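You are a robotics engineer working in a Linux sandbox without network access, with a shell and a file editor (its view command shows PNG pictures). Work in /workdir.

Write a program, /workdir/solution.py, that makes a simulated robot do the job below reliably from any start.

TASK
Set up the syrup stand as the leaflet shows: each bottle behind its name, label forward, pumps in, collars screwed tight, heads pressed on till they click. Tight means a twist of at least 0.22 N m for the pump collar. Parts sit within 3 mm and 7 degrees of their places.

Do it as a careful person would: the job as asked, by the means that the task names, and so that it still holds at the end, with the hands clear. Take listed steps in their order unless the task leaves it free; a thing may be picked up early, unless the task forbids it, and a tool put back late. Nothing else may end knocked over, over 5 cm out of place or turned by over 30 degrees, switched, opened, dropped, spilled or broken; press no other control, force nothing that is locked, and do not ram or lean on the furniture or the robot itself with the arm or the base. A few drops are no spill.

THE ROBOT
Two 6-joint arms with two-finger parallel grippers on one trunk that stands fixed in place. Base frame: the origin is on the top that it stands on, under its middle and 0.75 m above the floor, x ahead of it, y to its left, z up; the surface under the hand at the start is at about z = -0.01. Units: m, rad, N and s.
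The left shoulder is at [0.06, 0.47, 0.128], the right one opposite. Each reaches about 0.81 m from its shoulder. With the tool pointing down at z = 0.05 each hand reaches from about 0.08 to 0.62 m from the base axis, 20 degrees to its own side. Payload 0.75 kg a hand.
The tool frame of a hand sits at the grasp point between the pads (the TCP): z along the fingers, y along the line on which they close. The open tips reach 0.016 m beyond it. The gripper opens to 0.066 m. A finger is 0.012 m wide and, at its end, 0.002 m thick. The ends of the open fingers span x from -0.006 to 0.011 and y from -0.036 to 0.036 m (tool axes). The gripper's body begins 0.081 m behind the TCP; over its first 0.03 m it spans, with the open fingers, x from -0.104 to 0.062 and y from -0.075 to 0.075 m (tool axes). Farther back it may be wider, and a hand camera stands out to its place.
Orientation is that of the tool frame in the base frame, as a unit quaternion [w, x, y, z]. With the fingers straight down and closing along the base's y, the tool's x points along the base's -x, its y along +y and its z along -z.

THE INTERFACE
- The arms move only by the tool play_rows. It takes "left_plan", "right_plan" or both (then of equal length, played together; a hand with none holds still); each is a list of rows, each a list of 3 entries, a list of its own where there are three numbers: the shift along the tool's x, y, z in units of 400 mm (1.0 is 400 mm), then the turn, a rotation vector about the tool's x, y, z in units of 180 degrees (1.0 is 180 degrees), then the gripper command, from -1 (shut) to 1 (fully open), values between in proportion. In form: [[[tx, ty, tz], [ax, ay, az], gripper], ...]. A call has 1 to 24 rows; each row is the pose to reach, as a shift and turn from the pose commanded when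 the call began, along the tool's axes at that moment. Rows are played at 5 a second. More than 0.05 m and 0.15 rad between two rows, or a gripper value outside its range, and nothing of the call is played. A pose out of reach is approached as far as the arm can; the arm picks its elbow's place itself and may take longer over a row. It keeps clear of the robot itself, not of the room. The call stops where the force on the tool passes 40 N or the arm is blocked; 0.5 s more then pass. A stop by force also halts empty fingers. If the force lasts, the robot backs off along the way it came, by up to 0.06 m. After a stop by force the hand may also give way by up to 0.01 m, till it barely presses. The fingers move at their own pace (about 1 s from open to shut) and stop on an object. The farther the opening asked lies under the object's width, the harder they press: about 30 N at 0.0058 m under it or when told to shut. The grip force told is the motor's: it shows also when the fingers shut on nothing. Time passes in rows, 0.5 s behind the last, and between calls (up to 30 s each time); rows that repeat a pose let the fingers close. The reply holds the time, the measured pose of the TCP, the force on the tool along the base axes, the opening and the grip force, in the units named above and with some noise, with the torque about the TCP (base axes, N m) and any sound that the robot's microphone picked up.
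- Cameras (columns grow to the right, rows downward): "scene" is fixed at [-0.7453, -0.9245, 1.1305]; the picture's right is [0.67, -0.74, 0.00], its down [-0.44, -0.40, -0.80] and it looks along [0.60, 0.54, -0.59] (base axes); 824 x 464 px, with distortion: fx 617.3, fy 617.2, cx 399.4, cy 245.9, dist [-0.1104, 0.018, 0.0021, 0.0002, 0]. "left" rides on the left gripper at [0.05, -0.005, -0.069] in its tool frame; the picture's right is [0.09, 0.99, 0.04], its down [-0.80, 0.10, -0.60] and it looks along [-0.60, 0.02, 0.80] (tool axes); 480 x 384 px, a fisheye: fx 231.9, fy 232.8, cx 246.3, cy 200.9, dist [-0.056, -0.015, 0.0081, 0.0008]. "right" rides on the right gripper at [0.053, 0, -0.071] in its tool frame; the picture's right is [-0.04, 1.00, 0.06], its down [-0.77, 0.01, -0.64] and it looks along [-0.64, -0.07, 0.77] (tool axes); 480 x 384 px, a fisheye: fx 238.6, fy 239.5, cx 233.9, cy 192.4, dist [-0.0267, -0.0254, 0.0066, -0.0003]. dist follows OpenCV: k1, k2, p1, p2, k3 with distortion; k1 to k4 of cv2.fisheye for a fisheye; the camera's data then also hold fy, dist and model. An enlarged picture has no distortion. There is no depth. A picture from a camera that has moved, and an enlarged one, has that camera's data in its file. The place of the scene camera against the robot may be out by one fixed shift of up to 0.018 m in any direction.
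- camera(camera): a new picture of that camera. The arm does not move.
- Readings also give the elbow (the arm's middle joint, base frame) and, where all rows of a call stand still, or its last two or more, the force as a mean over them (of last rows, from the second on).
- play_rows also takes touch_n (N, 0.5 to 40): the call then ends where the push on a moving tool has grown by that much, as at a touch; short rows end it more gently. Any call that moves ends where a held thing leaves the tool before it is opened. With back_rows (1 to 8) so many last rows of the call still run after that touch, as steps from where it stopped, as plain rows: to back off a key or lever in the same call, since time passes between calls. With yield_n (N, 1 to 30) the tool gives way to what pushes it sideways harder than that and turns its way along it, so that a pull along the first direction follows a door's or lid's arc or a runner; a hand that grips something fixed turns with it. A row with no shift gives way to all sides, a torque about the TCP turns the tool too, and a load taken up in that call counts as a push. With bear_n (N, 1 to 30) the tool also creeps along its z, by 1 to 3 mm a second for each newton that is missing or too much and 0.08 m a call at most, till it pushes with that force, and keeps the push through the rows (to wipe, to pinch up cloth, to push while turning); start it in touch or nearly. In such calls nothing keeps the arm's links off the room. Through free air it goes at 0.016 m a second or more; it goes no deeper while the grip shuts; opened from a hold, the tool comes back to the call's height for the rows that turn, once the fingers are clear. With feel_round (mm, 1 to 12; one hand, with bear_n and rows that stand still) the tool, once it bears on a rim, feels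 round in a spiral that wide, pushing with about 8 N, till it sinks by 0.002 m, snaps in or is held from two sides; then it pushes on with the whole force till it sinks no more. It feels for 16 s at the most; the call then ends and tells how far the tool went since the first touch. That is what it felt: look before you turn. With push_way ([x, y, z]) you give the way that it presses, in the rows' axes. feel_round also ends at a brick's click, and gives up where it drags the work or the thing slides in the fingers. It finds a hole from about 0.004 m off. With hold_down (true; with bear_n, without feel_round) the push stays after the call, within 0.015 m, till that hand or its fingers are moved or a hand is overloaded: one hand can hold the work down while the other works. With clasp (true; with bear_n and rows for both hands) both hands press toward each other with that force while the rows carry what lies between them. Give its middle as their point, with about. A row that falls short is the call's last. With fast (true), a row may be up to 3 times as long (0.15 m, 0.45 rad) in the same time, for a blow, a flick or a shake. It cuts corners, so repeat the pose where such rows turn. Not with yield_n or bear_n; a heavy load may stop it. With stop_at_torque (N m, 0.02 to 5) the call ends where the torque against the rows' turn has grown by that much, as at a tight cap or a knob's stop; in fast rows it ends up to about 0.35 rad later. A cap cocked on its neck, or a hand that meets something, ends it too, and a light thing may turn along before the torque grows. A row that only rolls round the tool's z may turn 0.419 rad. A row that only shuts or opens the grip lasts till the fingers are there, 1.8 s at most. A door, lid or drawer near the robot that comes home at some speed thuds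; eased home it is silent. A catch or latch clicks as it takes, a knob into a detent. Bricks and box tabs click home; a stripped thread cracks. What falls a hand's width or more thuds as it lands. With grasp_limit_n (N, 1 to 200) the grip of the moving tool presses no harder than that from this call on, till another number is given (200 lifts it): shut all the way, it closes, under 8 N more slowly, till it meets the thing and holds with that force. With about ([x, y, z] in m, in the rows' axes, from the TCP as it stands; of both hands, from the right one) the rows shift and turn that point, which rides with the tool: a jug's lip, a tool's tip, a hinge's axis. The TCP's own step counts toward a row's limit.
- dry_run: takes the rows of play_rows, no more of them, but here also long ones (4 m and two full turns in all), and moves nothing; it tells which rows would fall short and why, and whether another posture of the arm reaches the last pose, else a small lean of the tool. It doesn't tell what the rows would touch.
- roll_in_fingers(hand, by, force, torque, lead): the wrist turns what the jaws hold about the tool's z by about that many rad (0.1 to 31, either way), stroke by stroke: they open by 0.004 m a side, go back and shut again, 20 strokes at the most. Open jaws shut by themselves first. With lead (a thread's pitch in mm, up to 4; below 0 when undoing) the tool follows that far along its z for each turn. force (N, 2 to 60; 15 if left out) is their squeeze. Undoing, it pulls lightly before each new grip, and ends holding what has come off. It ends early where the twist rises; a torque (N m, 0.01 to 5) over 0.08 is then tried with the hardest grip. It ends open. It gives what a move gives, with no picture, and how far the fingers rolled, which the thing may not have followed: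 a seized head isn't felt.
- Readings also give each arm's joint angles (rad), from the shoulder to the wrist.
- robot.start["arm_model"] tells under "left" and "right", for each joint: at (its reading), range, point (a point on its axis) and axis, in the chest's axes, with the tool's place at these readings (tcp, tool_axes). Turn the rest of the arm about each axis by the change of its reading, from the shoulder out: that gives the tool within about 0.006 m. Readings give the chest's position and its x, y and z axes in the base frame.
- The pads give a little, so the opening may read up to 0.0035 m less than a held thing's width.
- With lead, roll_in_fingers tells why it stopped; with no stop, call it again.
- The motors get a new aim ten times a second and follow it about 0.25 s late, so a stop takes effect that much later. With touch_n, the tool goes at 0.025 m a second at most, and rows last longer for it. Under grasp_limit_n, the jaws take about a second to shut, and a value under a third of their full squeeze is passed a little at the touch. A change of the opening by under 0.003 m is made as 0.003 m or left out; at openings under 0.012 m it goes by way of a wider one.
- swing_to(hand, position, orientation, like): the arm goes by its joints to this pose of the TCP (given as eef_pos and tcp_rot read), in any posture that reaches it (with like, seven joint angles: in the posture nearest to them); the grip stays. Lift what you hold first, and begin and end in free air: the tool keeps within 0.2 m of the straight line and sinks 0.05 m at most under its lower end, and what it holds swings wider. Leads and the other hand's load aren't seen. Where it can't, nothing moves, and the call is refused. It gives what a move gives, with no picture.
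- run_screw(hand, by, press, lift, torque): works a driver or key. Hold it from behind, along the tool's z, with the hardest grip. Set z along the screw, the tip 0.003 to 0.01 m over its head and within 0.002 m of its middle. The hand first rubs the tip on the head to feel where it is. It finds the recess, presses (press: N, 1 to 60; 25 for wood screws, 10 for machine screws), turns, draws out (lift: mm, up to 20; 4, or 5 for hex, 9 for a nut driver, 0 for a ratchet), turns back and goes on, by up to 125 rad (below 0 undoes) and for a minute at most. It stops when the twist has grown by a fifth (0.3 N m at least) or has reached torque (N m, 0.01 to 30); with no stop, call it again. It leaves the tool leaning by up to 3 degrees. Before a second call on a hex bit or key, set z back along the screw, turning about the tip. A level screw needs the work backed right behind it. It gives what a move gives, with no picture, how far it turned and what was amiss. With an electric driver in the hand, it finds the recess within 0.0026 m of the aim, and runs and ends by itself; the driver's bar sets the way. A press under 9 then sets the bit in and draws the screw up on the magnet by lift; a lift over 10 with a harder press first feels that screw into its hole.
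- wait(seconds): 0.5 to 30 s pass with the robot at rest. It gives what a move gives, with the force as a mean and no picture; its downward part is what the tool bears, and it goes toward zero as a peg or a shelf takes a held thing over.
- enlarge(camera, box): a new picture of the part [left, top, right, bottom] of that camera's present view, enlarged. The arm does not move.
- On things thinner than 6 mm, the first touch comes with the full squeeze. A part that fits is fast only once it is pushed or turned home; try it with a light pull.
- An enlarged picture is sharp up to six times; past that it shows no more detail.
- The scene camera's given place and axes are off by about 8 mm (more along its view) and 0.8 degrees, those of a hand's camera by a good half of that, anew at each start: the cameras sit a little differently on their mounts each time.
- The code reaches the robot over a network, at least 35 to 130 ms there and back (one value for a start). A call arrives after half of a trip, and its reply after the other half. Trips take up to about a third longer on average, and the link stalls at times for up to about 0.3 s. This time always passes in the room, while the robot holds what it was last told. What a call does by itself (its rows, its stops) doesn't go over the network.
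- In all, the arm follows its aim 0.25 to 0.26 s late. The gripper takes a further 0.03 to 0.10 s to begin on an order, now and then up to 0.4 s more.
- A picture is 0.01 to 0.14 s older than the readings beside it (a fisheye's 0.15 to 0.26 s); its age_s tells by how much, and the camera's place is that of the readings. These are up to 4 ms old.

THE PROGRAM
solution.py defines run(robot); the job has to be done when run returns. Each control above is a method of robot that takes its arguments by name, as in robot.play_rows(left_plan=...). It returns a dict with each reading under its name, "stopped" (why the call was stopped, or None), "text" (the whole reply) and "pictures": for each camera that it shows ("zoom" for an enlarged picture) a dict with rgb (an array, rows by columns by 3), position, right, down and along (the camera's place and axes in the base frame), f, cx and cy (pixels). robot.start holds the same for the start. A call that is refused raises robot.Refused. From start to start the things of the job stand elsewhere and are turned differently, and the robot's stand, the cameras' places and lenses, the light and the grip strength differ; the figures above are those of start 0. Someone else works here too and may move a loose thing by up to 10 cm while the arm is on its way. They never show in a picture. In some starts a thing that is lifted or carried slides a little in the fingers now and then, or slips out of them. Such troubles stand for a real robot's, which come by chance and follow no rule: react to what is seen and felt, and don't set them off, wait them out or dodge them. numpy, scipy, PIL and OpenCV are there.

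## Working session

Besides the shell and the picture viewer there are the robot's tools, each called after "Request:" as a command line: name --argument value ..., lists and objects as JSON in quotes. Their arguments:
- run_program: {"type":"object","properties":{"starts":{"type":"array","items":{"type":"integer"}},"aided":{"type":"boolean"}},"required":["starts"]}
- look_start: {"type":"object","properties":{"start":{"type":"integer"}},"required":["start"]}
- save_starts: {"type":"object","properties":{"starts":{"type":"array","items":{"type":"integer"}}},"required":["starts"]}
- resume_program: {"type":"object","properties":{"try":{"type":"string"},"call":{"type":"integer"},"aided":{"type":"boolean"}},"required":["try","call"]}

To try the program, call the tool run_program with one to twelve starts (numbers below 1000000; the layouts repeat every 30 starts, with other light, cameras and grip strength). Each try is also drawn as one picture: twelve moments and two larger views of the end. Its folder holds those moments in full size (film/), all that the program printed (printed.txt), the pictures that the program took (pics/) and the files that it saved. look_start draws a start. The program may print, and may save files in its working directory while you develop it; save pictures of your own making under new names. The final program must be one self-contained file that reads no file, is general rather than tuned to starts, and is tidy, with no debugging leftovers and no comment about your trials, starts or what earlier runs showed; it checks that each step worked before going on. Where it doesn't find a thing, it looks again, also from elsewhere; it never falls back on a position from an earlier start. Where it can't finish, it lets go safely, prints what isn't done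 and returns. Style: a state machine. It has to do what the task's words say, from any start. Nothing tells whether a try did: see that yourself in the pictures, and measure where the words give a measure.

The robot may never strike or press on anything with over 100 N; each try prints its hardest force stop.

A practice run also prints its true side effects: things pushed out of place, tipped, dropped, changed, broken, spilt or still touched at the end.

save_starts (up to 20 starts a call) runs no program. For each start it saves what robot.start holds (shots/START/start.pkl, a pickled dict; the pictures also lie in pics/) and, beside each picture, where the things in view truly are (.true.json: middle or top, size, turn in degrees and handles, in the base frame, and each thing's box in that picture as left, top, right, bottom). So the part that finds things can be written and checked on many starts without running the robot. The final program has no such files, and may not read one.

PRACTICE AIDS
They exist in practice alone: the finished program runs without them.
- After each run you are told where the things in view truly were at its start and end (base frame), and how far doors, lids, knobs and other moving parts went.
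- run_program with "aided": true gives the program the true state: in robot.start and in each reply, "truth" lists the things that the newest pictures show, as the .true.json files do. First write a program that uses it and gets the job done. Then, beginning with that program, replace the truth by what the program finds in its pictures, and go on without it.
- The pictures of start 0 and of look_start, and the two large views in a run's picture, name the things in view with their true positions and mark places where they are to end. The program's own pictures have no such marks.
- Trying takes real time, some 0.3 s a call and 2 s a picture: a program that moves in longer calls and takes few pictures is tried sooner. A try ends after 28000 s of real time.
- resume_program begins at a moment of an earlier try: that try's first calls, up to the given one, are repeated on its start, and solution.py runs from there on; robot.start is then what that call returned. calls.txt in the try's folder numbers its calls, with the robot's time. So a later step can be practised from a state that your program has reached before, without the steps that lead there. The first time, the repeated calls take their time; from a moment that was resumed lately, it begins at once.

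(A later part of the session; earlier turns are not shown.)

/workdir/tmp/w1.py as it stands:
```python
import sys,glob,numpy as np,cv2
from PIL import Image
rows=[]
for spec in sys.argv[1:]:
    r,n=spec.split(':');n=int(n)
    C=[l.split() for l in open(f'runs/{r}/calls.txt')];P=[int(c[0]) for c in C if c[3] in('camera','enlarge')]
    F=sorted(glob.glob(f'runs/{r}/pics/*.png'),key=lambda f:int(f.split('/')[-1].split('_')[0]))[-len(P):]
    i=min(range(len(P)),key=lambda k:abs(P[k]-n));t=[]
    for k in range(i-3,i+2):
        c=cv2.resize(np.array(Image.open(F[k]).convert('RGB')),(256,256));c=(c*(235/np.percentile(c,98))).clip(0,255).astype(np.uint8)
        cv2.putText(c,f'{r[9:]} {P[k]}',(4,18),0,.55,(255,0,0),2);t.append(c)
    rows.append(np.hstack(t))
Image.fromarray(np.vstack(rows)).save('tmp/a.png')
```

Request:
run_program --starts '[120,121,122,123,124,125,126,127,128,129,130,131]'

```text
start 120: the program ran to its end; ended at 1243 s after 727 calls; force stops 0; side effects: none; picture: runs/039_start120/film.png
truly, at the start (base frame, m): vanilla syrup bottle middle [0.169, 0.133, 0.046], turned -138.0 degrees; syrup pump middle [0.334, -0.319, 0.071], turned -47.0 degrees; cherry syrup bottle middle [0.423, 0.297, 0.046], turned 12.0 degrees; syrup pump middle [0.376, -0.348, 0.071], turned 18.0 degrees; mint syrup bottle middle [0.455, 0.148, 0.046], turned -90.0 degrees; syrup pump middle [0.417, -0.377, 0.071], turned -29.0 degrees; pump collar middle [0.313, 0.175, -0.002], turned -119.0 degrees; pump head middle [0.271, -0.2, 0.0], turned 152.0 degrees; pump collar middle [0.248, 0.109, -0.002], turned -18.0 degrees; pump head middle [0.188, -0.111, 0.0], turned -100.0 degrees; pump collar middle [0.236, 0.015, -0.002], turned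 -126.0 degrees; pump head middle [0.152, -0.163, 0.0], turned -98.0 degrees; pump holder middle [0.376, -0.348, 0.046], turned -35.0 degrees; syrup stand middle [0.357, -0.042, 0.005], turned -102.0 degrees; syrup stand leaflet middle [0.562, -0.066, 0.123], turned -100.0 degrees; wooden hopper lid middle [0.377, 0.405, 0.0], turned -111.0 degrees
truly, at the end (base frame, m): vanilla syrup bottle middle [0.381, 0.031, 0.056], turned -103.0 degrees; syrup pump middle [0.381, 0.031, 0.082], turned 13.0 degrees; cherry syrup bottle middle [0.365, -0.043, 0.056], turned -103.0 degrees; syrup pump middle [0.364, -0.043, 0.082], turned 71.0 degrees; mint syrup bottle middle [0.351, -0.117, 0.056], turned -102.0 degrees; syrup pump middle [0.35, -0.117, 0.082], turned -37.0 degrees; pump collar middle [0.351, -0.117, 0.109], turned -13.0 degrees; pump head middle [0.351, -0.04, 0.153], turned -102.0 degrees; pump collar middle [0.365, -0.043, 0.109], turned 113.0 degrees; pump head middle [0.367, 0.034, 0.153], turned -103.0 degrees; pump collar middle [0.381, 0.031, 0.109], turned -44.0 degrees; pump head middle [0.337, -0.114, 0.153], turned -101.0 degrees; pump holder middle [0.376, -0.348, 0.046], turned -35.0 degrees; copper grounds spout middle [0.296, 0.534, 0.009], turned -136.0 degrees; timer knob middle [0.34, 0.481, -0.001], turned -116.0 degrees; wooden hopper lid middle [0.377, 0.405, 0.0], turned -111.0 degrees
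The syrup stand is set up.

start 121: the program ran to its end; ended at 1249 s after 726 calls; force stops 0; side effects: none; picture: runs/039_start121/film.png
truly, at the start (base frame, m): vanilla syrup bottle middle [0.311, 0.113, 0.054], turned -125.0 degrees; syrup pump middle [0.183, -0.366, 0.08], turned 107.0 degrees; cherry syrup bottle middle [0.107, 0.127, 0.054], turned 119.0 degrees; syrup pump middle [0.235, -0.358, 0.08], turned 149.0 degrees; mint syrup bottle middle [0.389, 0.192, 0.054], turned -117.0 degrees; syrup pump middle [0.288, -0.35, 0.08], turned 98.0 degrees; pump collar middle [0.224, 0.085, 0.003], turned -89.0 degrees; pump head middle [0.175, -0.166, 0.005], turned -80.0 degrees; pump collar middle [0.15, -0.015, 0.003], turned 95.0 degrees; pump head middle [0.274, -0.252, 0.005], turned -96.0 degrees; pump collar middle [0.215, -0.107, 0.003], turned 165.0 degrees; pump head middle [0.093, -0.098, 0.005], turned -66.0 degrees; syrup stand middle [0.325, -0.084, 0.011], turned -96.0 degrees; pump holder middle [0.235, -0.358, 0.053], turned 8.0 degrees; syrup stand leaflet middle [0.527, -0.099, 0.128], turned -95.0 degrees; blue tin middle [0.169, -0.719, 0.011], turned -94.0 degrees
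truly, at the end (base frame, m): vanilla syrup bottle middle [0.342, -0.007, 0.063], turned -97.0 degrees; syrup pump middle [0.333, -0.085, 0.091], turned 78.0 degrees; cherry syrup bottle middle [0.333, -0.084, 0.063], turned -97.0 degrees; syrup pump middle [0.342, -0.007, 0.091], turned 166.0 degrees; mint syrup bottle middle [0.325, -0.164, 0.063], turned -98.0 degrees; syrup pump middle [0.325, -0.164, 0.091], turned 37.0 degrees; pump collar middle [0.325, -0.164, 0.119], turned 46.0 degrees; pump head middle [0.319, -0.083, 0.165], turned -96.0 degrees; pump collar middle [0.342, -0.007, 0.119], turned -114.0 degrees; pump head middle [0.31, -0.163, 0.165], turned -96.0 degrees; pump collar middle [0.333, -0.084, 0.119], turned -44.0 degrees; pump head middle [0.328, -0.006, 0.165], turned -93.0 degrees; pump holder middle [0.235, -0.358, 0.053], turned 9.0 degrees; copper grounds spout middle [0.255, 0.511, 0.016], turned -106.0 degrees; timer knob middle [0.25, 0.439, 0.005], turned -72.0 degrees; rubber bellows middle [0.329, 0.486, 0.012], turned -89.0 degrees
Setback: the head is not where it was.
The syrup stand is set up.

start 122: the program ran to its end; ended at 1197 s after 677 calls; force stops 0; side effects: none; picture: runs/039_start122/film.png
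truly, at the start (base frame, m): vanilla syrup bottle middle [0.142, 0.277, 0.05], turned 160.0 degrees; syrup pump middle [0.243, -0.247, 0.076], turned 25.0 degrees; cherry syrup bottle middle [0.375, 0.115, 0.05], turned -119.0 degrees; syrup pump middle [0.292, -0.267, 0.076], turned 0.0 degrees; mint syrup bottle middle [0.082, 0.083, 0.05], turned -101.0 degrees; syrup pump middle [0.341, -0.287, 0.076], turned 36.0 degrees; pump collar middle [0.247, 0.125, 0.0], turned -93.0 degrees; pump head middle [0.19, -0.029, 0.002], turned 3.0 degrees; pump collar middle [0.203, 0.033, 0.0], turned -92.0 degrees; pump head middle [0.174, -0.174, 0.002], turned -82.0 degrees; pump collar middle [0.161, -0.111, 0.0], turned -142.0 degrees; pump head middle [0.035, -0.121, 0.002], turned -135.0 degrees; pump holder middle [0.292, -0.267, 0.049], turned -22.0 degrees; syrup stand middle [0.298, -0.052, 0.007], turned -94.0 degrees; syrup stand leaflet middle [0.52, -0.068, 0.124], turned -94.0 degrees; finger guard middle [0.388, 0.393, 0.006], turned -94.0 degrees
truly, at the end (base frame, m): vanilla syrup bottle middle [0.311, 0.026, 0.06], turned -95.0 degrees; syrup pump middle [0.31, 0.026, 0.087], turned 73.0 degrees; cherry syrup bottle middle [0.306, -0.052, 0.06], turned -96.0 degrees; syrup pump middle [0.306, -0.052, 0.087], turned 18.0 degrees; mint syrup bottle middle [0.3, -0.13, 0.06], turned -95.0 degrees; syrup pump middle [0.301, -0.13, 0.087], turned 9.0 degrees; pump collar middle [0.306, -0.052, 0.115], turned 45.0 degrees; pump head middle [0.296, 0.028, 0.161], turned -94.0 degrees; pump collar middle [0.3, -0.13, 0.115], turned -122.0 degrees; pump head middle [0.286, -0.129, 0.161], turned -94.0 degrees; pump collar middle [0.311, 0.026, 0.115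], turned -124.0 degrees; pump head middle [0.291, -0.051, 0.161], turned -94.0 degrees; wooden hopper lid middle [0.227, 0.379, 0.001], turned -73.0 degrees; rubber bellows middle [0.28, 0.525, 0.009], turned -72.0 degrees; timer knob middle [0.195, 0.473, 0.0], turned -70.0 degrees; pump holder middle [0.291, -0.268, 0.049], turned -22.0 degrees
The syrup stand is set up.

start 123: the program ran to its end; ended at 1248 s after 751 calls; force stops 0; side effects: none; picture: runs/039_start123/film.png
truly, at the start (base frame, m): vanilla syrup bottle middle [0.29, 0.27, 0.053], turned -102.0 degrees; syrup pump middle [0.278, -0.299, 0.079], turned -62.0 degrees; cherry syrup bottle middle [0.173, 0.076, 0.053], turned -65.0 degrees; syrup pump middle [0.33, -0.314, 0.079], turned 72.0 degrees; mint syrup bottle middle [0.435, 0.22, 0.053], turned 38.0 degrees; syrup pump middle [0.382, -0.329, 0.079], turned -140.0 degrees; pump collar middle [0.278, 0.193, 0.001], turned -98.0 degrees; pump head middle [0.215, -0.071, 0.003], turned -138.0 degrees; pump collar middle [0.279, 0.103, 0.001], turned -103.0 degrees; pump head middle [0.325, -0.194, 0.003], turned -54.0 degrees; pump collar middle [0.271, 0.035, 0.001], turned -91.0 degrees; pump head middle [0.186, -0.19, 0.003], turned -119.0 degrees; pump holder middle [0.33, -0.314, 0.052], turned -16.0 degrees; syrup stand middle [0.392, -0.023, 0.009], turned -98.0 degrees; syrup stand leaflet middle [0.566, -0.135, 0.125], turned -96.0 degrees; wooden hopper lid middle [0.332, 0.394, 0.003], turned -43.0 degrees
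truly, at the end (base frame, m): vanilla syrup bottle middle [0.411, 0.056, 0.063], turned -100.0 degrees; cherry syrup bottle middle [0.4, -0.025, 0.063], turned -100.0 degrees; syrup pump middle [0.401, -0.025, 0.091], turned 122.0 degrees; mint syrup bottle middle [0.389, -0.105, 0.063], turned -100.0 degrees; syrup pump middle [0.389, -0.105, 0.091], turned -133.0 degrees; pump collar middle [0.389, -0.105, 0.12], turned -79.0 degrees; pump head middle [0.396, 0.057, 0.167], turned -98.0 degrees; pump collar middle [0.4, -0.025, 0.12], turned -58.0 degrees; pump head middle [0.375, -0.103, 0.167], turned -98.0 degrees; pump collar middle [0.411, 0.056, 0.12], turned -146.0 degrees; pump head middle [0.386, -0.023, 0.167], turned -98.0 degrees; pump holder middle [0.33, -0.314, 0.052], turned -16.0 degrees; timer knob middle [0.212, 0.438, 0.002], turned -136.0 degrees; rubber bellows middle [0.284, 0.529, 0.009], turned -89.0 degrees; wooden hopper lid middle [0.332, 0.394, 0.003], turned -43.0 degrees; copper grounds spout middle [0.197, 0.564, 0.013], turned -49.0 degrees
The syrup stand is set up.

start 124: the program ran to its end; ended at 1248 s after 779 calls; force stops 0; side effects: none; picture: runs/039_start124/film.png
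truly, at the start (base frame, m): vanilla syrup bottle middle [0.313, 0.184, 0.053], turned -32.0 degrees; syrup pump middle [0.358, -0.399, 0.079], turned -163.0 degrees; cherry syrup bottle middle [0.486, 0.155, 0.053], turned -105.0 degrees; syrup pump middle [0.411, -0.395, 0.079], turned -2.0 degrees; mint syrup bottle middle [0.35, 0.305, 0.053], turned -113.0 degrees; syrup pump middle [0.464, -0.391, 0.079], turned -35.0 degrees; pump collar middle [0.205, 0.023, 0.002], turned -88.0 degrees; pump head middle [0.291, -0.12, 0.005], turned -85.0 degrees; pump collar middle [0.298, 0.024, 0.002], turned -122.0 degrees; pump head middle [0.244, -0.195, 0.005], turned -64.0 degrees; pump collar middle [0.247, -0.074, 0.002], turned -110.0 degrees; pump head middle [0.148, -0.089, 0.005], turned -128.0 degrees; syrup stand middle [0.399, -0.071, 0.01], turned -92.0 degrees; pump holder middle [0.411, -0.395, 0.052], turned 4.0 degrees; syrup stand leaflet middle [0.614, -0.077, 0.127], turned -93.0 degrees; wooden hopper lid middle [0.33, 0.394, 0.004], turned -87.0 degrees
truly, at the end (base frame, m): vanilla syrup bottle middle [0.41, 0.008, 0.063], turned -94.0 degrees; syrup pump middle [0.41, 0.007, 0.091], turned 172.0 degrees; cherry syrup bottle middle [0.407, -0.071, 0.063], turned -94.0 degrees; syrup pump middle [0.407, -0.072, 0.091], turned 15.0 degrees; mint syrup bottle middle [0.403, -0.151, 0.063], turned -92.0 degrees; syrup pump middle [0.403, -0.151, 0.091], turned -73.0 degrees; pump collar middle [0.41, 0.008, 0.119], turned -129.0 degrees; pump head middle [0.392, -0.071, 0.165], turned -93.0 degrees; pump collar middle [0.403, -0.151, 0.119], turned 151.0 degrees; pump head middle [0.388, -0.151, 0.165], turned -92.0 degrees; pump collar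 middle [0.407, -0.071, 0.119], turned -153.0 degrees; pump head middle [0.396, 0.008, 0.165], turned -93.0 degrees; copper grounds spout middle [0.285, 0.455, 0.013], turned -37.0 degrees; timer knob middle [0.234, 0.406, 0.003], turned -109.0 degrees; wooden hopper lid middle [0.33, 0.394, 0.004], turned -87.0 degrees; rubber bellows middle [0.346, 0.486, 0.011], turned -93.0 degrees
Setback: the bottle doesn't go down in its pocket.
The syrup stand is set up.

start 125: the program ran to its end; ended at 1229 s after 727 calls; force stops 0; side effects: none; picture: runs/039_start125/film.png
truly, at the start (base frame, m): vanilla syrup bottle middle [0.39, 0.275, 0.054], turned 166.0 degrees; syrup pump middle [0.027, -0.296, 0.079], turned 148.0 degrees; cherry syrup bottle middle [0.327, 0.156, 0.054], turned -106.0 degrees; syrup pump middle [0.076, -0.312, 0.079], turned -92.0 degrees; mint syrup bottle middle [0.188, 0.146, 0.054], turned -119.0 degrees; syrup pump middle [0.124, -0.329, 0.079], turned -15.0 degrees; pump collar middle [0.242, 0.064, 0.005], turned -107.0 degrees; pump head middle [0.132, -0.072, 0.007], turned -98.0 degrees; pump collar middle [0.194, 0.012, 0.005], turned -115.0 degrees; pump head middle [0.168, -0.13, 0.007], turned -121.0 degrees; pump collar middle [0.156, -0.021, 0.005], turned -118.0 degrees; pump head middle [0.103, -0.104, 0.007], turned -137.0 degrees; syrup stand leaflet middle [0.48, -0.101, 0.129], turned -112.0 degrees; syrup stand middle [0.295, -0.065, 0.012], turned -105.0 degrees; pump holder middle [0.076, -0.312, 0.053], turned -18.0 degrees; finger guard middle [0.457, 0.345, 0.01], turned -154.0 degrees
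truly, at the end (base frame, m): vanilla syrup bottle middle [0.322, 0.008, 0.063], turned -105.0 degrees; cherry syrup bottle middle [0.303, -0.067, 0.063], turned -106.0 degrees; syrup pump middle [0.303, -0.067, 0.09], turned -96.0 degrees; mint syrup bottle middle [0.283, -0.142, 0.063], turned -106.0 degrees; syrup pump middle [0.283, -0.142, 0.09], turned -30.0 degrees; pump collar middle [0.283, -0.142, 0.118], turned -132.0 degrees; pump head middle [0.289, -0.064, 0.162], turned -103.0 degrees; pump collar middle [0.303, -0.067, 0.117], turned -143.0 degrees; pump head middle [0.309, 0.011, 0.162], turned -103.0 degrees; pump collar middle [0.322, 0.008, 0.118], turned -161.0 degrees; pump head middle [0.269, -0.138, 0.162], turned -106.0 degrees; wooden hopper lid middle [0.307, 0.414, 0.007], turned -128.0 degrees; timer knob middle [0.231, 0.419, 0.005], turned -137.0 degrees; copper grounds spout middle [0.233, 0.533, 0.015], turned -54.0 degrees; rubber bellows middle [0.365, 0.485, 0.014], turned -105.0 degrees; pump holder middle [0.075, -0.312, 0.053], turned -19.0 degrees
The syrup stand is set up.

start 126: the program ran to its end; ended at 2465 s after 1539 calls; force stops 2, the hardest at 59 N; side effects: none; picture: runs/039_start126/film.png
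truly, at the start (base frame, m): vanilla syrup bottle middle [0.379, 0.31, 0.049], turned 136.0 degrees; syrup pump middle [0.203, -0.265, 0.075], turned -84.0 degrees; cherry syrup bottle middle [0.14, 0.108, 0.049], turned -94.0 degrees; syrup pump middle [0.255, -0.27, 0.075], turned 100.0 degrees; mint syrup bottle middle [0.492, 0.168, 0.049], turned -47.0 degrees; syrup pump middle [0.307, -0.275, 0.075], turned -137.0 degrees; pump collar middle [0.298, 0.176, -0.001], turned -57.0 degrees; pump head middle [0.273, -0.066, 0.001], turned -97.0 degrees; pump collar middle [0.251, 0.091, -0.001], turned -72.0 degrees; pump head middle [0.38, -0.173, 0.001], turned -120.0 degrees; pump collar middle [0.25, -0.016, -0.001], turned -106.0 degrees; pump head middle [0.218, -0.157, 0.001], turned -68.0 degrees; pump holder middle [0.255, -0.27, 0.048], turned -5.0 degrees; syrup stand middle [0.392, -0.011, 0.006], turned -83.0 degrees; syrup stand leaflet middle [0.589, -0.097, 0.123], turned -96.0 degrees; wooden hopper lid middle [0.355, 0.392, 0.001], turned -66.0 degrees
truly, at the end (base frame, m): vanilla syrup bottle middle [0.391, 0.067, 0.058], turned -82.0 degrees; syrup pump middle [0.39, 0.067, 0.086], turned -23.0 degrees; cherry syrup bottle middle [0.215, 0.021, 0.049], turned 79.0 degrees; syrup pump middle [0.215, 0.021, 0.076], turned -55.0 degrees; mint syrup bottle middle [0.411, -0.087, 0.058], turned -84.0 degrees; syrup pump middle [0.411, -0.087, 0.086], turned -125.0 degrees; pump collar middle [0.411, -0.087, 0.114], turned -165.0 degrees; pump head middle [0.376, 0.064, 0.159], turned -80.0 degrees; pump collar middle [0.215, 0.021, 0.104], turned 1.0 degrees; pump head middle [0.226, 0.03, 0.15], turned 128.0 degrees; pump collar middle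 [0.391, 0.067, 0.114], turned 72.0 degrees; pump head middle [0.396, -0.088, 0.159], turned -83.0 degrees; timer knob middle [0.258, 0.433, 0.0], turned -102.0 degrees; rubber bellows middle [0.31, 0.495, 0.007], turned -107.0 degrees; pump holder middle [0.255, -0.27, 0.048], turned -5.0 degrees; copper grounds spout middle [0.212, 0.545, 0.011], turned -67.0 degrees
Setback: the head is not where it was.
Setback: the head doesn't go in.
Setback: the head doesn't go in.
Setback: the head doesn't go in.
Setback: the right arm was stopped: stopped in row 20 (right hand): the force on the tool passed its limit at 59 N (the readings are from after the stop); the commanded pose is now the measured one.
Setback: the head doesn't go in.
Setback: the head doesn't go in.
Not done: head 2. Last trouble: the right arm was stopped: stopped in row 18 (right hand): the force on the tool passed its limit at 54 N (the readings are from after the stop); the commanded pose is now the measured one.

start 127: the program ran to its end; ended at 1255 s after 758 calls; force stops 0; side effects: none; picture: runs/039_start127/film.png
truly, at the start (base frame, m): vanilla syrup bottle middle [0.463, 0.366, 0.05], turned -10.0 degrees; syrup pump middle [0.11, -0.307, 0.076], turned -87.0 degrees; cherry syrup bottle middle [0.378, 0.231, 0.05], turned -118.0 degrees; syrup pump middle [0.161, -0.297, 0.076], turned 25.0 degrees; mint syrup bottle middle [0.352, 0.139, 0.05], turned -70.0 degrees; syrup pump middle [0.213, -0.288, 0.076], turned -71.0 degrees; pump collar middle [0.161, 0.103, 0.0], turned -126.0 degrees; pump head middle [0.172, -0.047, 0.002], turned -124.0 degrees; pump collar middle [0.221, 0.082, 0.0], turned 124.0 degrees; pump head middle [0.26, -0.18,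 0.002], turned -115.0 degrees; pump collar middle [0.189, 0.006, 0.0], turned -71.0 degrees; pump head middle [0.198, -0.164, 0.002], turned 54.0 degrees; syrup stand middle [0.336, -0.037, 0.007], turned -112.0 degrees; pump holder middle [0.161, -0.297, 0.049], turned 11.0 degrees; wooden hopper lid middle [0.359, 0.386, 0.002], turned -54.0 degrees; syrup stand leaflet middle [0.532, -0.042, 0.125], turned -104.0 degrees
truly, at the end (base frame, m): vanilla syrup bottle middle [0.373, 0.032, 0.06], turned -113.0 degrees; syrup pump middle [0.343, -0.04, 0.087], turned -118.0 degrees; cherry syrup bottle middle [0.343, -0.04, 0.06], turned -112.0 degrees; syrup pump middle [0.315, -0.112, 0.087], turned -22.0 degrees; mint syrup bottle middle [0.315, -0.112, 0.06], turned -113.0 degrees; pump collar middle [0.343, -0.04, 0.115], turned 16.0 degrees; pump head middle [0.36, 0.038, 0.16], turned -112.0 degrees; pump collar middle [0.315, -0.112, 0.115], turned -75.0 degrees; pump head middle [0.302, -0.107, 0.16], turned -113.0 degrees; pump collar middle [0.373, 0.032, 0.115], turned 74.0 degrees; pump head middle [0.33, -0.034, 0.161], turned -114.0 degrees; copper grounds spout middle [0.288, 0.484, 0.012], turned -95.0 degrees; timer knob middle [0.237, 0.439, 0.001], turned -138.0 degrees; pump holder middle [0.161, -0.297, 0.049], turned 10.0 degrees; wooden hopper lid middle [0.359, 0.386, 0.002], turned -54.0 degrees; rubber bellows middle [0.389, 0.499, 0.008], turned -67.0 degrees
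The syrup stand is set up.

start 128: the program ran to its end; ended at 1314 s after 760 calls; force stops 0; side effects: none; picture: runs/039_start128/film.png
truly, at the start (base frame, m): vanilla syrup bottle middle [0.337, 0.137, 0.056], turned 146.0 degrees; syrup pump middle [0.318, -0.417, 0.081], turned 27.0 degrees; cherry syrup bottle middle [0.45, 0.076, 0.056], turned -121.0 degrees; syrup pump middle [0.365, -0.395, 0.081], turned 161.0 degrees; mint syrup bottle middle [0.177, 0.197, 0.056], turned -118.0 degrees; syrup pump middle [0.411, -0.372, 0.081], turned 154.0 degrees; pump collar middle [0.178, 0.008, 0.007], turned -104.0 degrees; pump head middle [0.255, -0.144, 0.009], turned 43.0 degrees; pump collar middle [0.294, 0.054, 0.007], turned -122.0 degrees; pump head middle [0.156, -0.167, 0.009], turned -57.0 degrees; pump collar middle [0.203, -0.114, 0.007], turned -77.0 degrees; pump head middle [0.202, -0.29, 0.009], turned -115.0 degrees; rubber bellows middle [0.374, 0.416, 0.015], turned -141.0 degrees; pump holder middle [0.365, -0.395, 0.055], turned 26.0 degrees; bean hopper middle [0.484, 0.439, 0.024], turned -151.0 degrees; coffee grinder base middle [0.445, 0.583, 0.082], turned -100.0 degrees
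truly, at the end (base frame, m): vanilla syrup bottle middle [0.374, -0.025, 0.065], turned -100.0 degrees; syrup pump middle [0.374, -0.025, 0.092], turned 22.0 degrees; cherry syrup bottle middle [0.361, -0.1, 0.065], turned -101.0 degrees; syrup pump middle [0.36, -0.1, 0.092], turned 109.0 degrees; mint syrup bottle middle [0.348, -0.177, 0.065], turned -102.0 degrees; syrup pump middle [0.348, -0.177, 0.092], turned 73.0 degrees; pump collar middle [0.361, -0.1, 0.12], turned 114.0 degrees; pump head middle [0.334, -0.174, 0.164], turned -103.0 degrees; pump collar middle [0.374, -0.025, 0.12], turned -127.0 degrees; pump head middle [0.347, -0.098, 0.164], turned -99.0 degrees; pump collar middle [0.348, -0.177, 0.12], turned 126.0 degrees; pump head middle [0.36, -0.023, 0.164], turned -99.0 degrees; copper grounds spout middle [0.287, 0.474, 0.019], turned -55.0 degrees; pump holder middle [0.365, -0.395, 0.055], turned 26.0 degrees; timer knob middle [0.23, 0.388, 0.008], turned -143.0 degrees; rubber bellows middle [0.374, 0.416, 0.015], turned -141.0 degrees
Setback: the head is not where it was.
The syrup stand is set up.

start 129: the program ran to its end; ended at 1331 s after 759 calls; force stops 0; side effects: none; picture: runs/039_start129/film.png
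truly, at the start (base frame, m): vanilla syrup bottle middle [0.223, 0.15, 0.051], turned -75.0 degrees; syrup pump middle [0.277, -0.358, 0.076], turned 76.0 degrees; cherry syrup bottle middle [0.382, 0.115, 0.051], turned -24.0 degrees; syrup pump middle [0.319, -0.388, 0.076], turned 135.0 degrees; mint syrup bottle middle [0.375, 0.242, 0.051], turned 6.0 degrees; syrup pump middle [0.362, -0.418, 0.076], turned -57.0 degrees; pump collar middle [0.301, 0.138, 0.001], turned -122.0 degrees; pump head middle [0.216, -0.023, 0.003], turned -93.0 degrees; pump collar middle [0.29, -0.006, 0.001], turned -71.0 degrees; pump head middle [0.325, -0.269, 0.003], turned -90.0 degrees; pump collar middle [0.293, 0.065, 0.001], turned -53.0 degrees; pump head middle [0.215, -0.155, 0.003], turned -116.0 degrees; pump holder middle [0.319, -0.388, 0.05], turned -35.0 degrees; syrup stand middle [0.375, -0.071, 0.008], turned -94.0 degrees; syrup stand leaflet middle [0.573, -0.134, 0.125], turned -90.0 degrees; wooden hopper lid middle [0.317, 0.362, 0.003], turned -112.0 degrees
truly, at the end (base frame, m): vanilla syrup bottle middle [0.388, 0.006, 0.06], turned -94.0 degrees; syrup pump middle [0.388, 0.006, 0.087], turned 150.0 degrees; cherry syrup bottle middle [0.383, -0.072, 0.06], turned -96.0 degrees; syrup pump middle [0.384, -0.072, 0.087], turned -180.0 degrees; mint syrup bottle middle [0.378, -0.149, 0.06], turned -96.0 degrees; syrup pump middle [0.379, -0.149, 0.087], turned -83.0 degrees; pump collar middle [0.378, -0.149, 0.115], turned 23.0 degrees; pump head middle [0.374, 0.007, 0.16], turned -94.0 degrees; pump collar middle [0.383, -0.072, 0.115], turned 133.0 degrees; pump head middle [0.364, -0.148, 0.16], turned -95.0 degrees; pump collar middle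 [0.388, 0.006, 0.115], turned 96.0 degrees; pump head middle [0.369, -0.071, 0.16], turned -94.0 degrees; pump holder middle [0.32, -0.387, 0.05], turned -35.0 degrees; rubber bellows middle [0.326, 0.463, 0.01], turned -110.0 degrees; timer knob middle [0.216, 0.437, 0.001], turned -85.0 degrees; copper grounds spout middle [0.299, 0.531, 0.011], turned -98.0 degrees
The syrup stand is set up.

start 130: the program ran to its end; ended at 1279 s after 745 calls; force stops 0; side effects: none; picture: runs/039_start130/film.png
truly, at the start (base frame, m): vanilla syrup bottle middle [0.266, 0.166, 0.054], turned -114.0 degrees; syrup pump middle [0.009, -0.269, 0.08], turned 6.0 degrees; cherry syrup bottle middle [0.243, 0.259, 0.054], turned 4.0 degrees; syrup pump middle [0.061, -0.276, 0.08], turned 145.0 degrees; mint syrup bottle middle [0.344, 0.153, 0.054], turned -74.0 degrees; syrup pump middle [0.112, -0.282, 0.08], turned 171.0 degrees; pump collar middle [0.207, 0.098, 0.005], turned -81.0 degrees; pump head middle [0.22, -0.215, 0.007], turned -151.0 degrees; pump collar middle [0.181, 0.036, 0.005], turned -127.0 degrees; pump head middle [0.136, -0.122, 0.007], turned -85.0 degrees; pump collar middle [0.141, 0.004, 0.005], turned -144.0 degrees; pump head middle [0.101, -0.159, 0.007], turned -121.0 degrees; syrup stand middle [0.296, -0.055, 0.012], turned -109.0 degrees; syrup stand leaflet middle [0.511, -0.002, 0.129], turned -109.0 degrees; pump holder middle [0.061, -0.276, 0.053], turned -7.0 degrees; finger guard middle [0.417, 0.363, 0.01], turned -133.0 degrees
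truly, at the end (base frame, m): vanilla syrup bottle middle [0.329, 0.016, 0.064], turned -109.0 degrees; syrup pump middle [0.329, 0.016, 0.091], turned 27.0 degrees; cherry syrup bottle middle [0.304, -0.059, 0.064], turned -110.0 degrees; syrup pump middle [0.305, -0.059, 0.091], turned 148.0 degrees; mint syrup bottle middle [0.28, -0.131, 0.064], turned -110.0 degrees; syrup pump middle [0.279, -0.131, 0.091], turned 127.0 degrees; pump collar middle [0.329, 0.016, 0.118], turned 7.0 degrees; pump head middle [0.266, -0.127, 0.164], turned -109.0 degrees; pump collar middle [0.304, -0.059, 0.118], turned -21.0 degrees; pump head middle [0.316, 0.021, 0.163], turned -109.0 degrees; pump collar middle [0.28, -0.131, 0.118], turned -16.0 degrees; pump head middle [0.291, -0.054, 0.164], turned -109.0 degrees; timer knob middle [0.246, 0.465, 0.005], turned -123.0 degrees; wooden hopper lid middle [0.326, 0.414, 0.007], turned -77.0 degrees; copper grounds spout middle [0.309, 0.547, 0.016], turned -85.0 degrees; rubber bellows middle [0.368, 0.49, 0.015], turned -105.0 degrees
Setback: the left arm was stopped: stopped in row 7 (left hand): the held thing left the tool; the commanded pose is now the measured one.
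Setback: the collar is not where it was.
The syrup stand is set up.

start 131: the program ran to its end; ended at 1323 s after 743 calls; force stops 0; side effects: none; picture: runs/039_start131/film.png
truly, at the start (base frame, m): vanilla syrup bottle middle [0.377, 0.014, 0.058], turned 103.0 degrees; syrup pump middle [0.398, -0.436, 0.084], turned 106.0 degrees; cherry syrup bottle middle [0.326, 0.091, 0.058], turned -101.0 degrees; syrup pump middle [0.446, -0.461, 0.084], turned 41.0 degrees; mint syrup bottle middle [0.471, 0.061, 0.058], turned -63.0 degrees; syrup pump middle [0.494, -0.486, 0.084], turned 116.0 degrees; pump collar middle [0.218, -0.125, 0.006], turned -67.0 degrees; pump head middle [0.265, -0.231, 0.008], turned -72.0 degrees; pump collar middle [0.232, -0.187, 0.006], turned 17.0 degrees; pump head middle [0.316, -0.28, 0.008], turned -84.0 degrees; pump collar middle [0.278, -0.138, 0.006], turned -9.0 degrees; pump head middle [0.436, -0.355, 0.008], turned 166.0 degrees; coffee grinder base middle [0.301, 0.542, 0.079], turned -89.0 degrees; bean hopper middle [0.364, 0.38, 0.023], turned -99.0 degrees; rubber bellows middle [0.282, 0.362, 0.015], turned -96.0 degrees; finger guard middle [0.398, 0.295, 0.012], turned -83.0 degrees
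truly, at the end (base frame, m): vanilla syrup bottle middle [0.413, -0.091, 0.067], turned -79.0 degrees; cherry syrup bottle middle [0.431, -0.171, 0.067], turned -79.0 degrees; mint syrup bottle middle [0.449, -0.25, 0.067], turned -79.0 degrees; syrup pump middle [0.449, -0.25, 0.096], turned 97.0 degrees; pump collar middle [0.431, -0.171, 0.125], turned 145.0 degrees; pump head middle [0.435, -0.253, 0.172], turned -77.0 degrees; pump collar middle [0.413, -0.091, 0.125], turned -117.0 degrees; pump head middle [0.416, -0.174, 0.172], turned -77.0 degrees; pump collar middle [0.449, -0.25, 0.125], turned -144.0 degrees; pump head middle [0.398, -0.095, 0.172], turned -77.0 degrees; rubber bellows middle [0.282, 0.362, 0.015], turned -96.0 degrees; coffee grinder base middle [0.301, 0.542, 0.079], turned -89.0 degrees; bean hopper middle [0.364, 0.38, 0.023], turned -99.0 degrees; copper grounds spout middle [0.169, 0.329, 0.017], turned -94.0 degrees; pump holder middle [0.446, -0.461, 0.057], turned -28.0 degrees; timer knob middle [0.215, 0.274, 0.006], turned -96.0 degrees
Setback: the cherry bottle has slid in the fingers.
The syrup stand is set up.
```

```bash
cd /workdir && cat runs/039_start126/printed.txt && ls runs/039_start126/film && awk '$4=="camera" && $2>230 {printf "%s(%ds) ", $1, $2}' runs/039_start126/calls.txt; echo; awk '$4=="swing_to" && $2>950 {printf "%s(%ds) ", $1, $2}' runs/039_start126/calls.txt; echo; awk '$4=="enlarge" && $2>1000 && $2<1500 {printf "%s(%ds) ", $1, $2}' runs/039_start126/calls.txt
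```

```text
Setback: the head is not where it was.
Setback: the head doesn't go in.
Setback: the head doesn't go in.
Setback: the head doesn't go in.
Setback: the right arm was stopped: stopped in row 20 (right hand): the force on the tool passed its limit at 59 N (the readings are from after the stop); the commanded pose is now the measured one.
Setback: the head doesn't go in.
Setback: the head doesn't go in.
Not done: head 2. Last trouble: the right arm was stopped: stopped in row 18 (right hand): the force on the tool passed its limit at 54 N (the readings are from after the stop); the commanded pose is now the measured one.
00_0s.png
01_64s.png
02_141s.png
03_230s.png
04_361s.png
05_554s.png
06_847s.png
07_1042s.png
08_1282s.png
09_1576s.png
10_2043s.png
11_2465s.png
672(1198s) 
540(953s) 556(979s) 565(990s) 582(1020s) 591(1033s) 613(1069s) 639(1136s) 661(1175s) 677(1212s) 688(1227s) 710(1258s) 719(1271s) 742(1307s) 754(1331s) 772(1362s) 782(1380s) 985(1602s) 1155(1816s) 1315(2034s) 1318(2044s) 1429(2243s) 1532(2449s) 
583(1020s) 589(1027s) 592(1033s) 593(1034s) 614(1069s) 623(1096s) 632(1123s) 654(1154s) 662(1175s) 668(1188s) 670(1193s) 674(1202s) 678(1212s) 685(1220s) 689(1227s) 691(1229s) 707(1247s) 711(1258s) 717(1265s) 720(1271s) 722(1273s) 739(1291s) 743(1307s) 750(1314s) 755(1332s) 773(1363s) 779(1369s) 783(1380s) 785(1382s) 796(1393s) 829(1430s) 860(1464s) 893(1499s) 
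```

View /workdir/runs/039_start126/film.png

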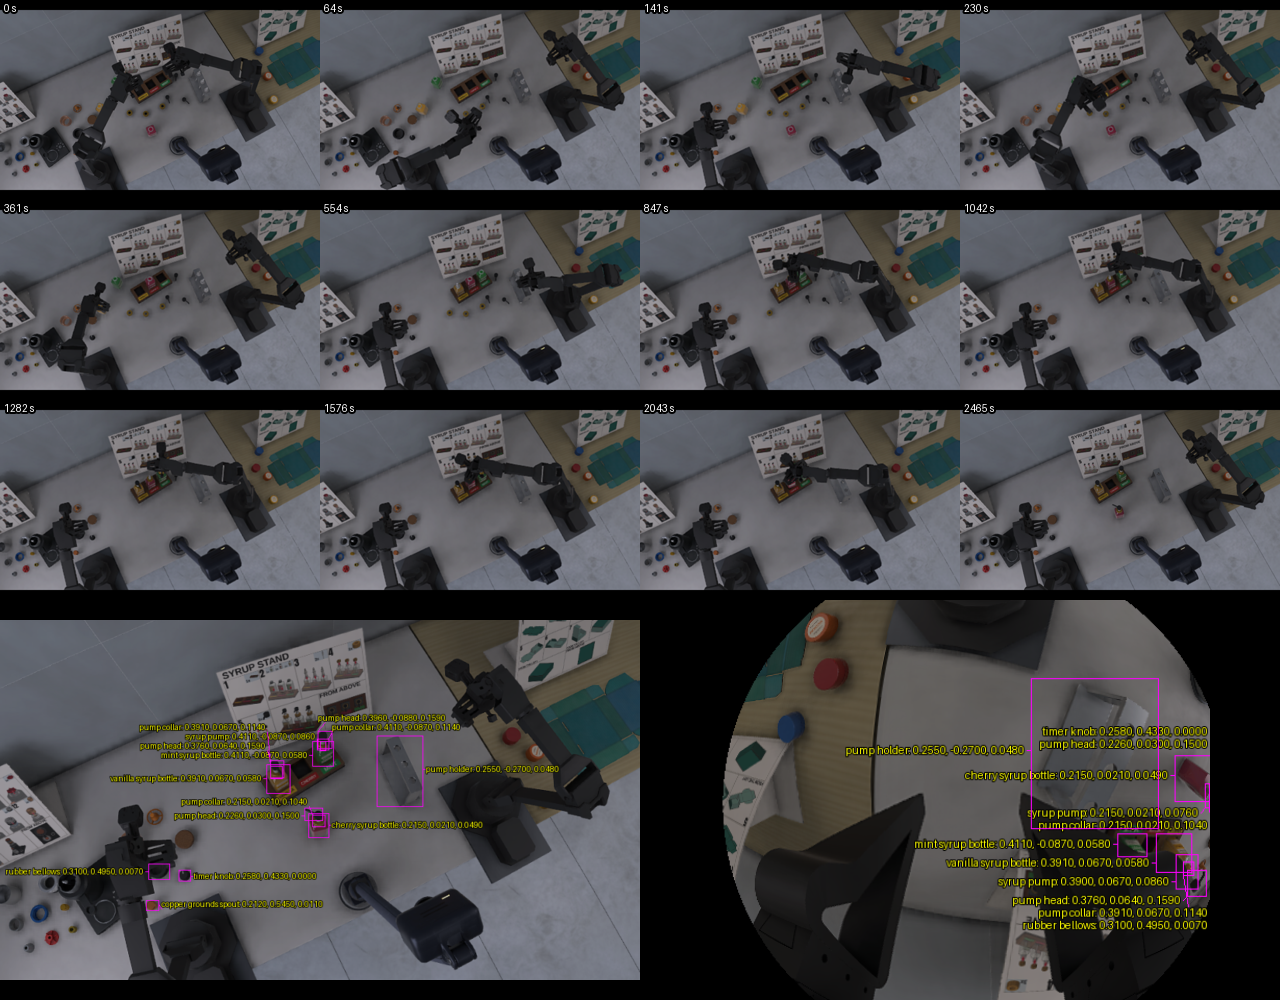

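```bash
cd /workdir && python3 tmp/w1.py 039_start126:796 039_start126:924 039_start126:739; sed -n 780,832p runs/039_start126/calls.txt | awk '{printf "%s:%s:%s ", $1,$2,substr($4,1,4)}'; echo; cat dev/resume.py; sed -n 1,200p dev/hooks.py
```

```text
780:1375.6:play 781:1379.2:play 782:1380.0:swin 783:1380.1:enla 784:1381.9:play 785:1382.0:enla 786:1383.4:play 787:1384.4:play 788:1385.6:play 789:1386.8:play 790:1388.0:play 791:1389.2:play 792:1390.2:play 793:1391.2:play 794:1392.3:play 795:1393.7:play 796:1393.8:enla 797:1395.0:play 798:1396.1:play 799:1397.3:play 800:1398.5:play 801:1399.7:play 802:1400.7:play 803:1401.7:play 804:1403.1:play 805:1404.3:play 806:1405.3:play 807:1406.6:play 808:1407.8:play 809:1408.8:play 810:1409.8:play 811:1410.8:play 812:1412.2:play 813:1413.3:play 814:1414.3:play 815:1415.6:play 816:1416.8:play 817:1418.0:play 818:1419.0:play 819:1420.0:play 820:1421.0:play 821:1422.4:play 822:1423.4:play 823:1424.6:play 824:1425.8:play 825:1426.8:play 826:1427.8:play 827:1428.8:play 828:1430.2:play 829:1430.3:enla 830:1431.3:play 831:1432.4:play 832:1433.5:play 
"""resume.py RUN CALL: appends the checkpoint to solution.py"""
import sys,pickle,base64
c=pickle.load(open(sys.argv[1]+'/check.pkl','rb'));n=int(sys.argv[2])
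open('/workdir/solution.py','a').write(f"\nimport base64\nRESUME=pickle.loads(base64.b64decode({base64.b64encode(pickle.dumps((n,c[n])))!r}))\n")

import pickle, time
LOG=[]
_OUT=open('out.txt','w')
np.set_printoptions(precision=2,suppress=True,linewidth=200)
def pr(*a): print(f'[{len(LOG)-1}]',*a,file=_OUT,flush=True)
def _strip(r):
    r=dict(r); r['pictures']={k:{a:b for a,b in v.items() if a!='rgb'} for k,v in r['pictures'].items()}; return r
_init,_call=Link.__init__,Link.call
def _i(self,robot): _init(self,robot); LOG.append(('start',{},_strip(robot.start)))
def _c(self,control,**kw):
    r=_call(self,control,**kw); LOG.append((control,kw,_strip(r)))
    extra=[l for l in r['text'].split('\n') if not l.startswith(('left_','right_','time_s','chest','right joints','left joints','taken','stops so far')) and 'times; it has' not in l]
    if extra or r['stopped']: pr('  TEXT',control,[e[:100] for e in extra])
    return r
Link.__init__,Link.call=_i,_c
def savelog(): pickle.dump(LOG,open('log.pkl','wb'))
U6=np.repeat([1e3,1/DEG],3)
def truth(word,near=None):
    for l in LOG[:-6:-1]:
        T=[t for t in l[2].get('truth') or [] if word in t['name']]
        if T: return min(T,key=lambda t:0 if near is None else norm(np.subtract(t['centre'],near)))
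def tr(thing):
    t=truth({'pump':'syrup pump','bottle':thing.flavour,'fallen bottle':thing.flavour}.get(thing.kind,thing.kind),thing.pose.p)
    return (t['centre'],t['yaw'],t.get('tilt'),t.get('foot_top_z')) if t else ''
FITS=[]
_fit=Fit.__init__
def _f(self,*a,**k): _fit(self,*a,**k); FITS.append(self)
Fit.__init__=_f
_measure=measure
def measure(world,thing,views,*a,**k):
    b=thing.pose;n=len(FITS);r=_measure(world,thing,views,*a,**k);f=max(FITS[n:],key=lambda f:f.match)
    pr('measure',thing,bool(r),round(f.match,2),f.support,'d',(b.to(f.pose)*U6).round(1),'at',(f.pose.p*1e3).round(1),round(f.pose.yaw/DEG,1),tr(thing));return r
_ch=check_hold
def check_hold(world,arm,*a,**k):
    b=arm.in_hand;t=arm.held;n=len(FITS)
    try: r=_ch(world,arm,*a,**k)
    except Trouble: pr('hold FAILED',t,arm.gap(),max([f.match for f in FITS[n:]]+[0]),tr(t));raise
    h=world.scale*HANDLES[t.kind].height*EZ;P=arm.pose()@arm.in_hand
    pr('hold',t,round(FITS[n].match,2),round(max(f.match for f in FITS[n:]),2),'d',np.r_[(arm.in_hand(h)-b(h))*1e3,b.to(arm.in_hand)[3:]/DEG].round(1),'gap',arm.gap(),arm.reading('grasp_force'),'at',(P.p*1e3).round(1),round(P.yaw/DEG,1),round(P.tilt/DEG,1),tr(t));return r
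_nudge=Arm.nudge
VERB=[0]
def _n(self,goal,point,rise,**k):
    _nudge(self,goal,point,rise,**k)
    if VERB[0]: pr('  n',round(rise*1e3,1),k.get('push',0),'off',(self.off(goal,point)*U6).round(1),'z',round(self.pose()(point)[2]*1e3,1),'F',self.reading('contact_force').round().astype(int))
Arm.nudge=_n
_lc=label_contrasts
def label_contrasts(*a):
    r=_lc(*a);pr('label',{k:round(float(v),2) for k,v in r.items()});return r
DRIVES=[]
_drive=Arm.drive
def _d(self,path,push=0.,learn=.5,**k):
    last,ways=self.joints(),np.zeros(6)
    for q in path: ways=np.clip(ways+(q-last)/.0012,-1,1);last=q
    r=_drive(self,path,push,learn,**k);q=self.joints()
    DRIVES.append(dict(n=len(LOG)-1,h=self.name,rows=len(path),ways=ways,want=last,q=q,aim=self.inverse(self.aim),held=self.held and self.held.kind,push=push,learn=learn,J=self.jacobian(q,self.forward(q).p),miss=self.forward(q).to(self.forward(last))))
    return r
Arm.drive=_d
def savelog(): pickle.dump(LOG,open('log.pkl','wb'));pickle.dump(DRIVES,open('drives.pkl','wb'))

_P=lambda P:None if P is None else (P.p,P.R)
_Q=lambda P:None if P is None else Pose(*P)
CHECK={};BASE=[0];RESUME=None;STOP=[None]
def checkpoint(job,name):
    world,arms=job.world,job.arms;n=len(LOG)-1+BASE[0];m=job.move;ix=lambda t:world.things.index(t) if t in world.things else None
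    CHECK[n]=dict(name=name,scale=world.scale,order=world.order,things=[(t.kind,_P(t.pose),t.flavour,t.slot,t.done) for t in world.things],start={k:v for k,v in LOG[0][2].items() if k!='truth'},read=_strip(job.link.readings),
      arms=[dict(errors=a.errors,bias=a.bias,aim=_P(a.aim),opening=a.opening,held=ix(a.held),in_hand=_P(a.in_hand)) for a in arms],tours=list(job.tours),places=list(world.places),sounds=job.link.sounds,part=ix(job.part),
      move=m and (m.merit,arms.index(m.arm),ix(m.thing),_P(m.hold),_P(m.target),m.slot))
    return n
def restore(robot):
    BASE[0],c=RESUME
    st=dict(c['start']);st['pictures']={k:dict(v,rgb=np.zeros((384,480,3),np.uint8)) for k,v in st['pictures'].items()}
    class R:
        start=st
        def __getattr__(s,k): return getattr(robot,k)
    job=Job(R());world=job.world;job.link.readings=robot.start if 'time_s' in robot.start else c['read']
    world.scale,world.order,job.calibrated,job.tours,job.link.sounds=c['scale'],c['order'],True,c.get('tours',[]),c.get('sounds','')
    for kind,P,f,slot,*done in c['things']:
        t=Thing(kind,Pose(*P),f);t.slot=slot;t.done=done[0] if done else slot is not None;world.things.append(t)
    world.places=c.get('places') or [t.pose.p for t in world.things];world.stand=world.things[0];th=lambda i:None if i is None else world.things[i]
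    for a,d in zip(job.arms,c['arms']):
        a.errors,a.bias,a.aim,a.opening,a.held,a.in_hand=d['errors'],d.get('bias',np.zeros(6)),Pose(*d['aim']),d['opening'],th(d['held']),_Q(d['in_hand'])
    m=c.get('move');job.part=th(c.get('part'))
    if m: job.move=Move(m[0],job.arms[m[1]],th(m[2]),_Q(m[3]),_Q(m[4]),m[5])
    return job,getattr(job,c.get('name','choose'))
def _state(name,f):
    def g(self):
        n=checkpoint(self,name) if self.calibrated and name not in('accept','recover','finish') and len(LOG)-1+BASE[0] not in CHECK else len(LOG)-1+BASE[0]
        m=self.move
        if name=='take': pr('TAKE',n,m.thing,m.slot,round(m.merit,2),m.arm.name,(tool_angles((m.thing.pose@m.hold).R)/DEG).round(),round(tool_angles((m.target@m.hold).R)[0]/DEG))
        elif name=='accept': pr('ACCEPT',self.part,self.part.slot,(self.world.seat(self.part.kind,self.part.slot).to(self.part.pose)*U6).round(1),tr(self.part))
        elif name!='choose': pr(name.upper(),n,self.trouble if name=='recover' else '',round(time.process_time()),self.link.readings['time_s'])
        if name=='recover': print(n,str(self.trouble)[:90])
        if STOP[0] and STOP[0](self,name): return None
        return f(self)
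    return g
for _n_ in 'calibrate choose search take stand_up put_back place screw press check accept recover finish'.split(): setattr(Job,_n_,_state(_n_,getattr(Job,_n_)))
def _wrap(name,show):
    f=globals()[name]
    def g(*a,**k):
        r=f(*a,**k);pr(' ',name,*show(r,*a,**k));return r
    globals()[name]=g
_wrap('gauge_collar',lambda r,w,arm,slot:(round(r*1e3,1),tr(w.fitted('collar',slot))))
_wrap('plan_stroke',lambda r,*a:(r[0].name,len(r[1]),(tool_angles(r[1][0].R)/DEG).round()))
_wrap('twist',lambda r,arm:(round(r,2),arm.gap()))
_wrap('press',lambda r,arm,goal,point,most:(arm.link.clicked(),(arm.off(goal,point)*U6).round(1),[round(l[2][arm.name+'_contact_force'][2]) for l in LOG[-5:] if 'time_s' in l[2]]))
_lower=Arm.lower
def _l(self,goal,point,*a,**k):
    n=len(LOG);r=_lower(self,goal,point,*a,**k);pr('  lower',len(LOG)-n,'left',round(r*1e3,1),(self.off(goal,point)*U6).round(1),self.reading('contact_force').round(),tr(self.held) if self.held else '');return r
Arm.lower=_l
def run(robot):
    try:
        if RESUME:
            job,first=restore(robot);job.calibrate=first
            job.run()
        else: Job(robot).run()
    finally:
        savelog();pickle.dump(CHECK,open('check.pkl','wb'))
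```

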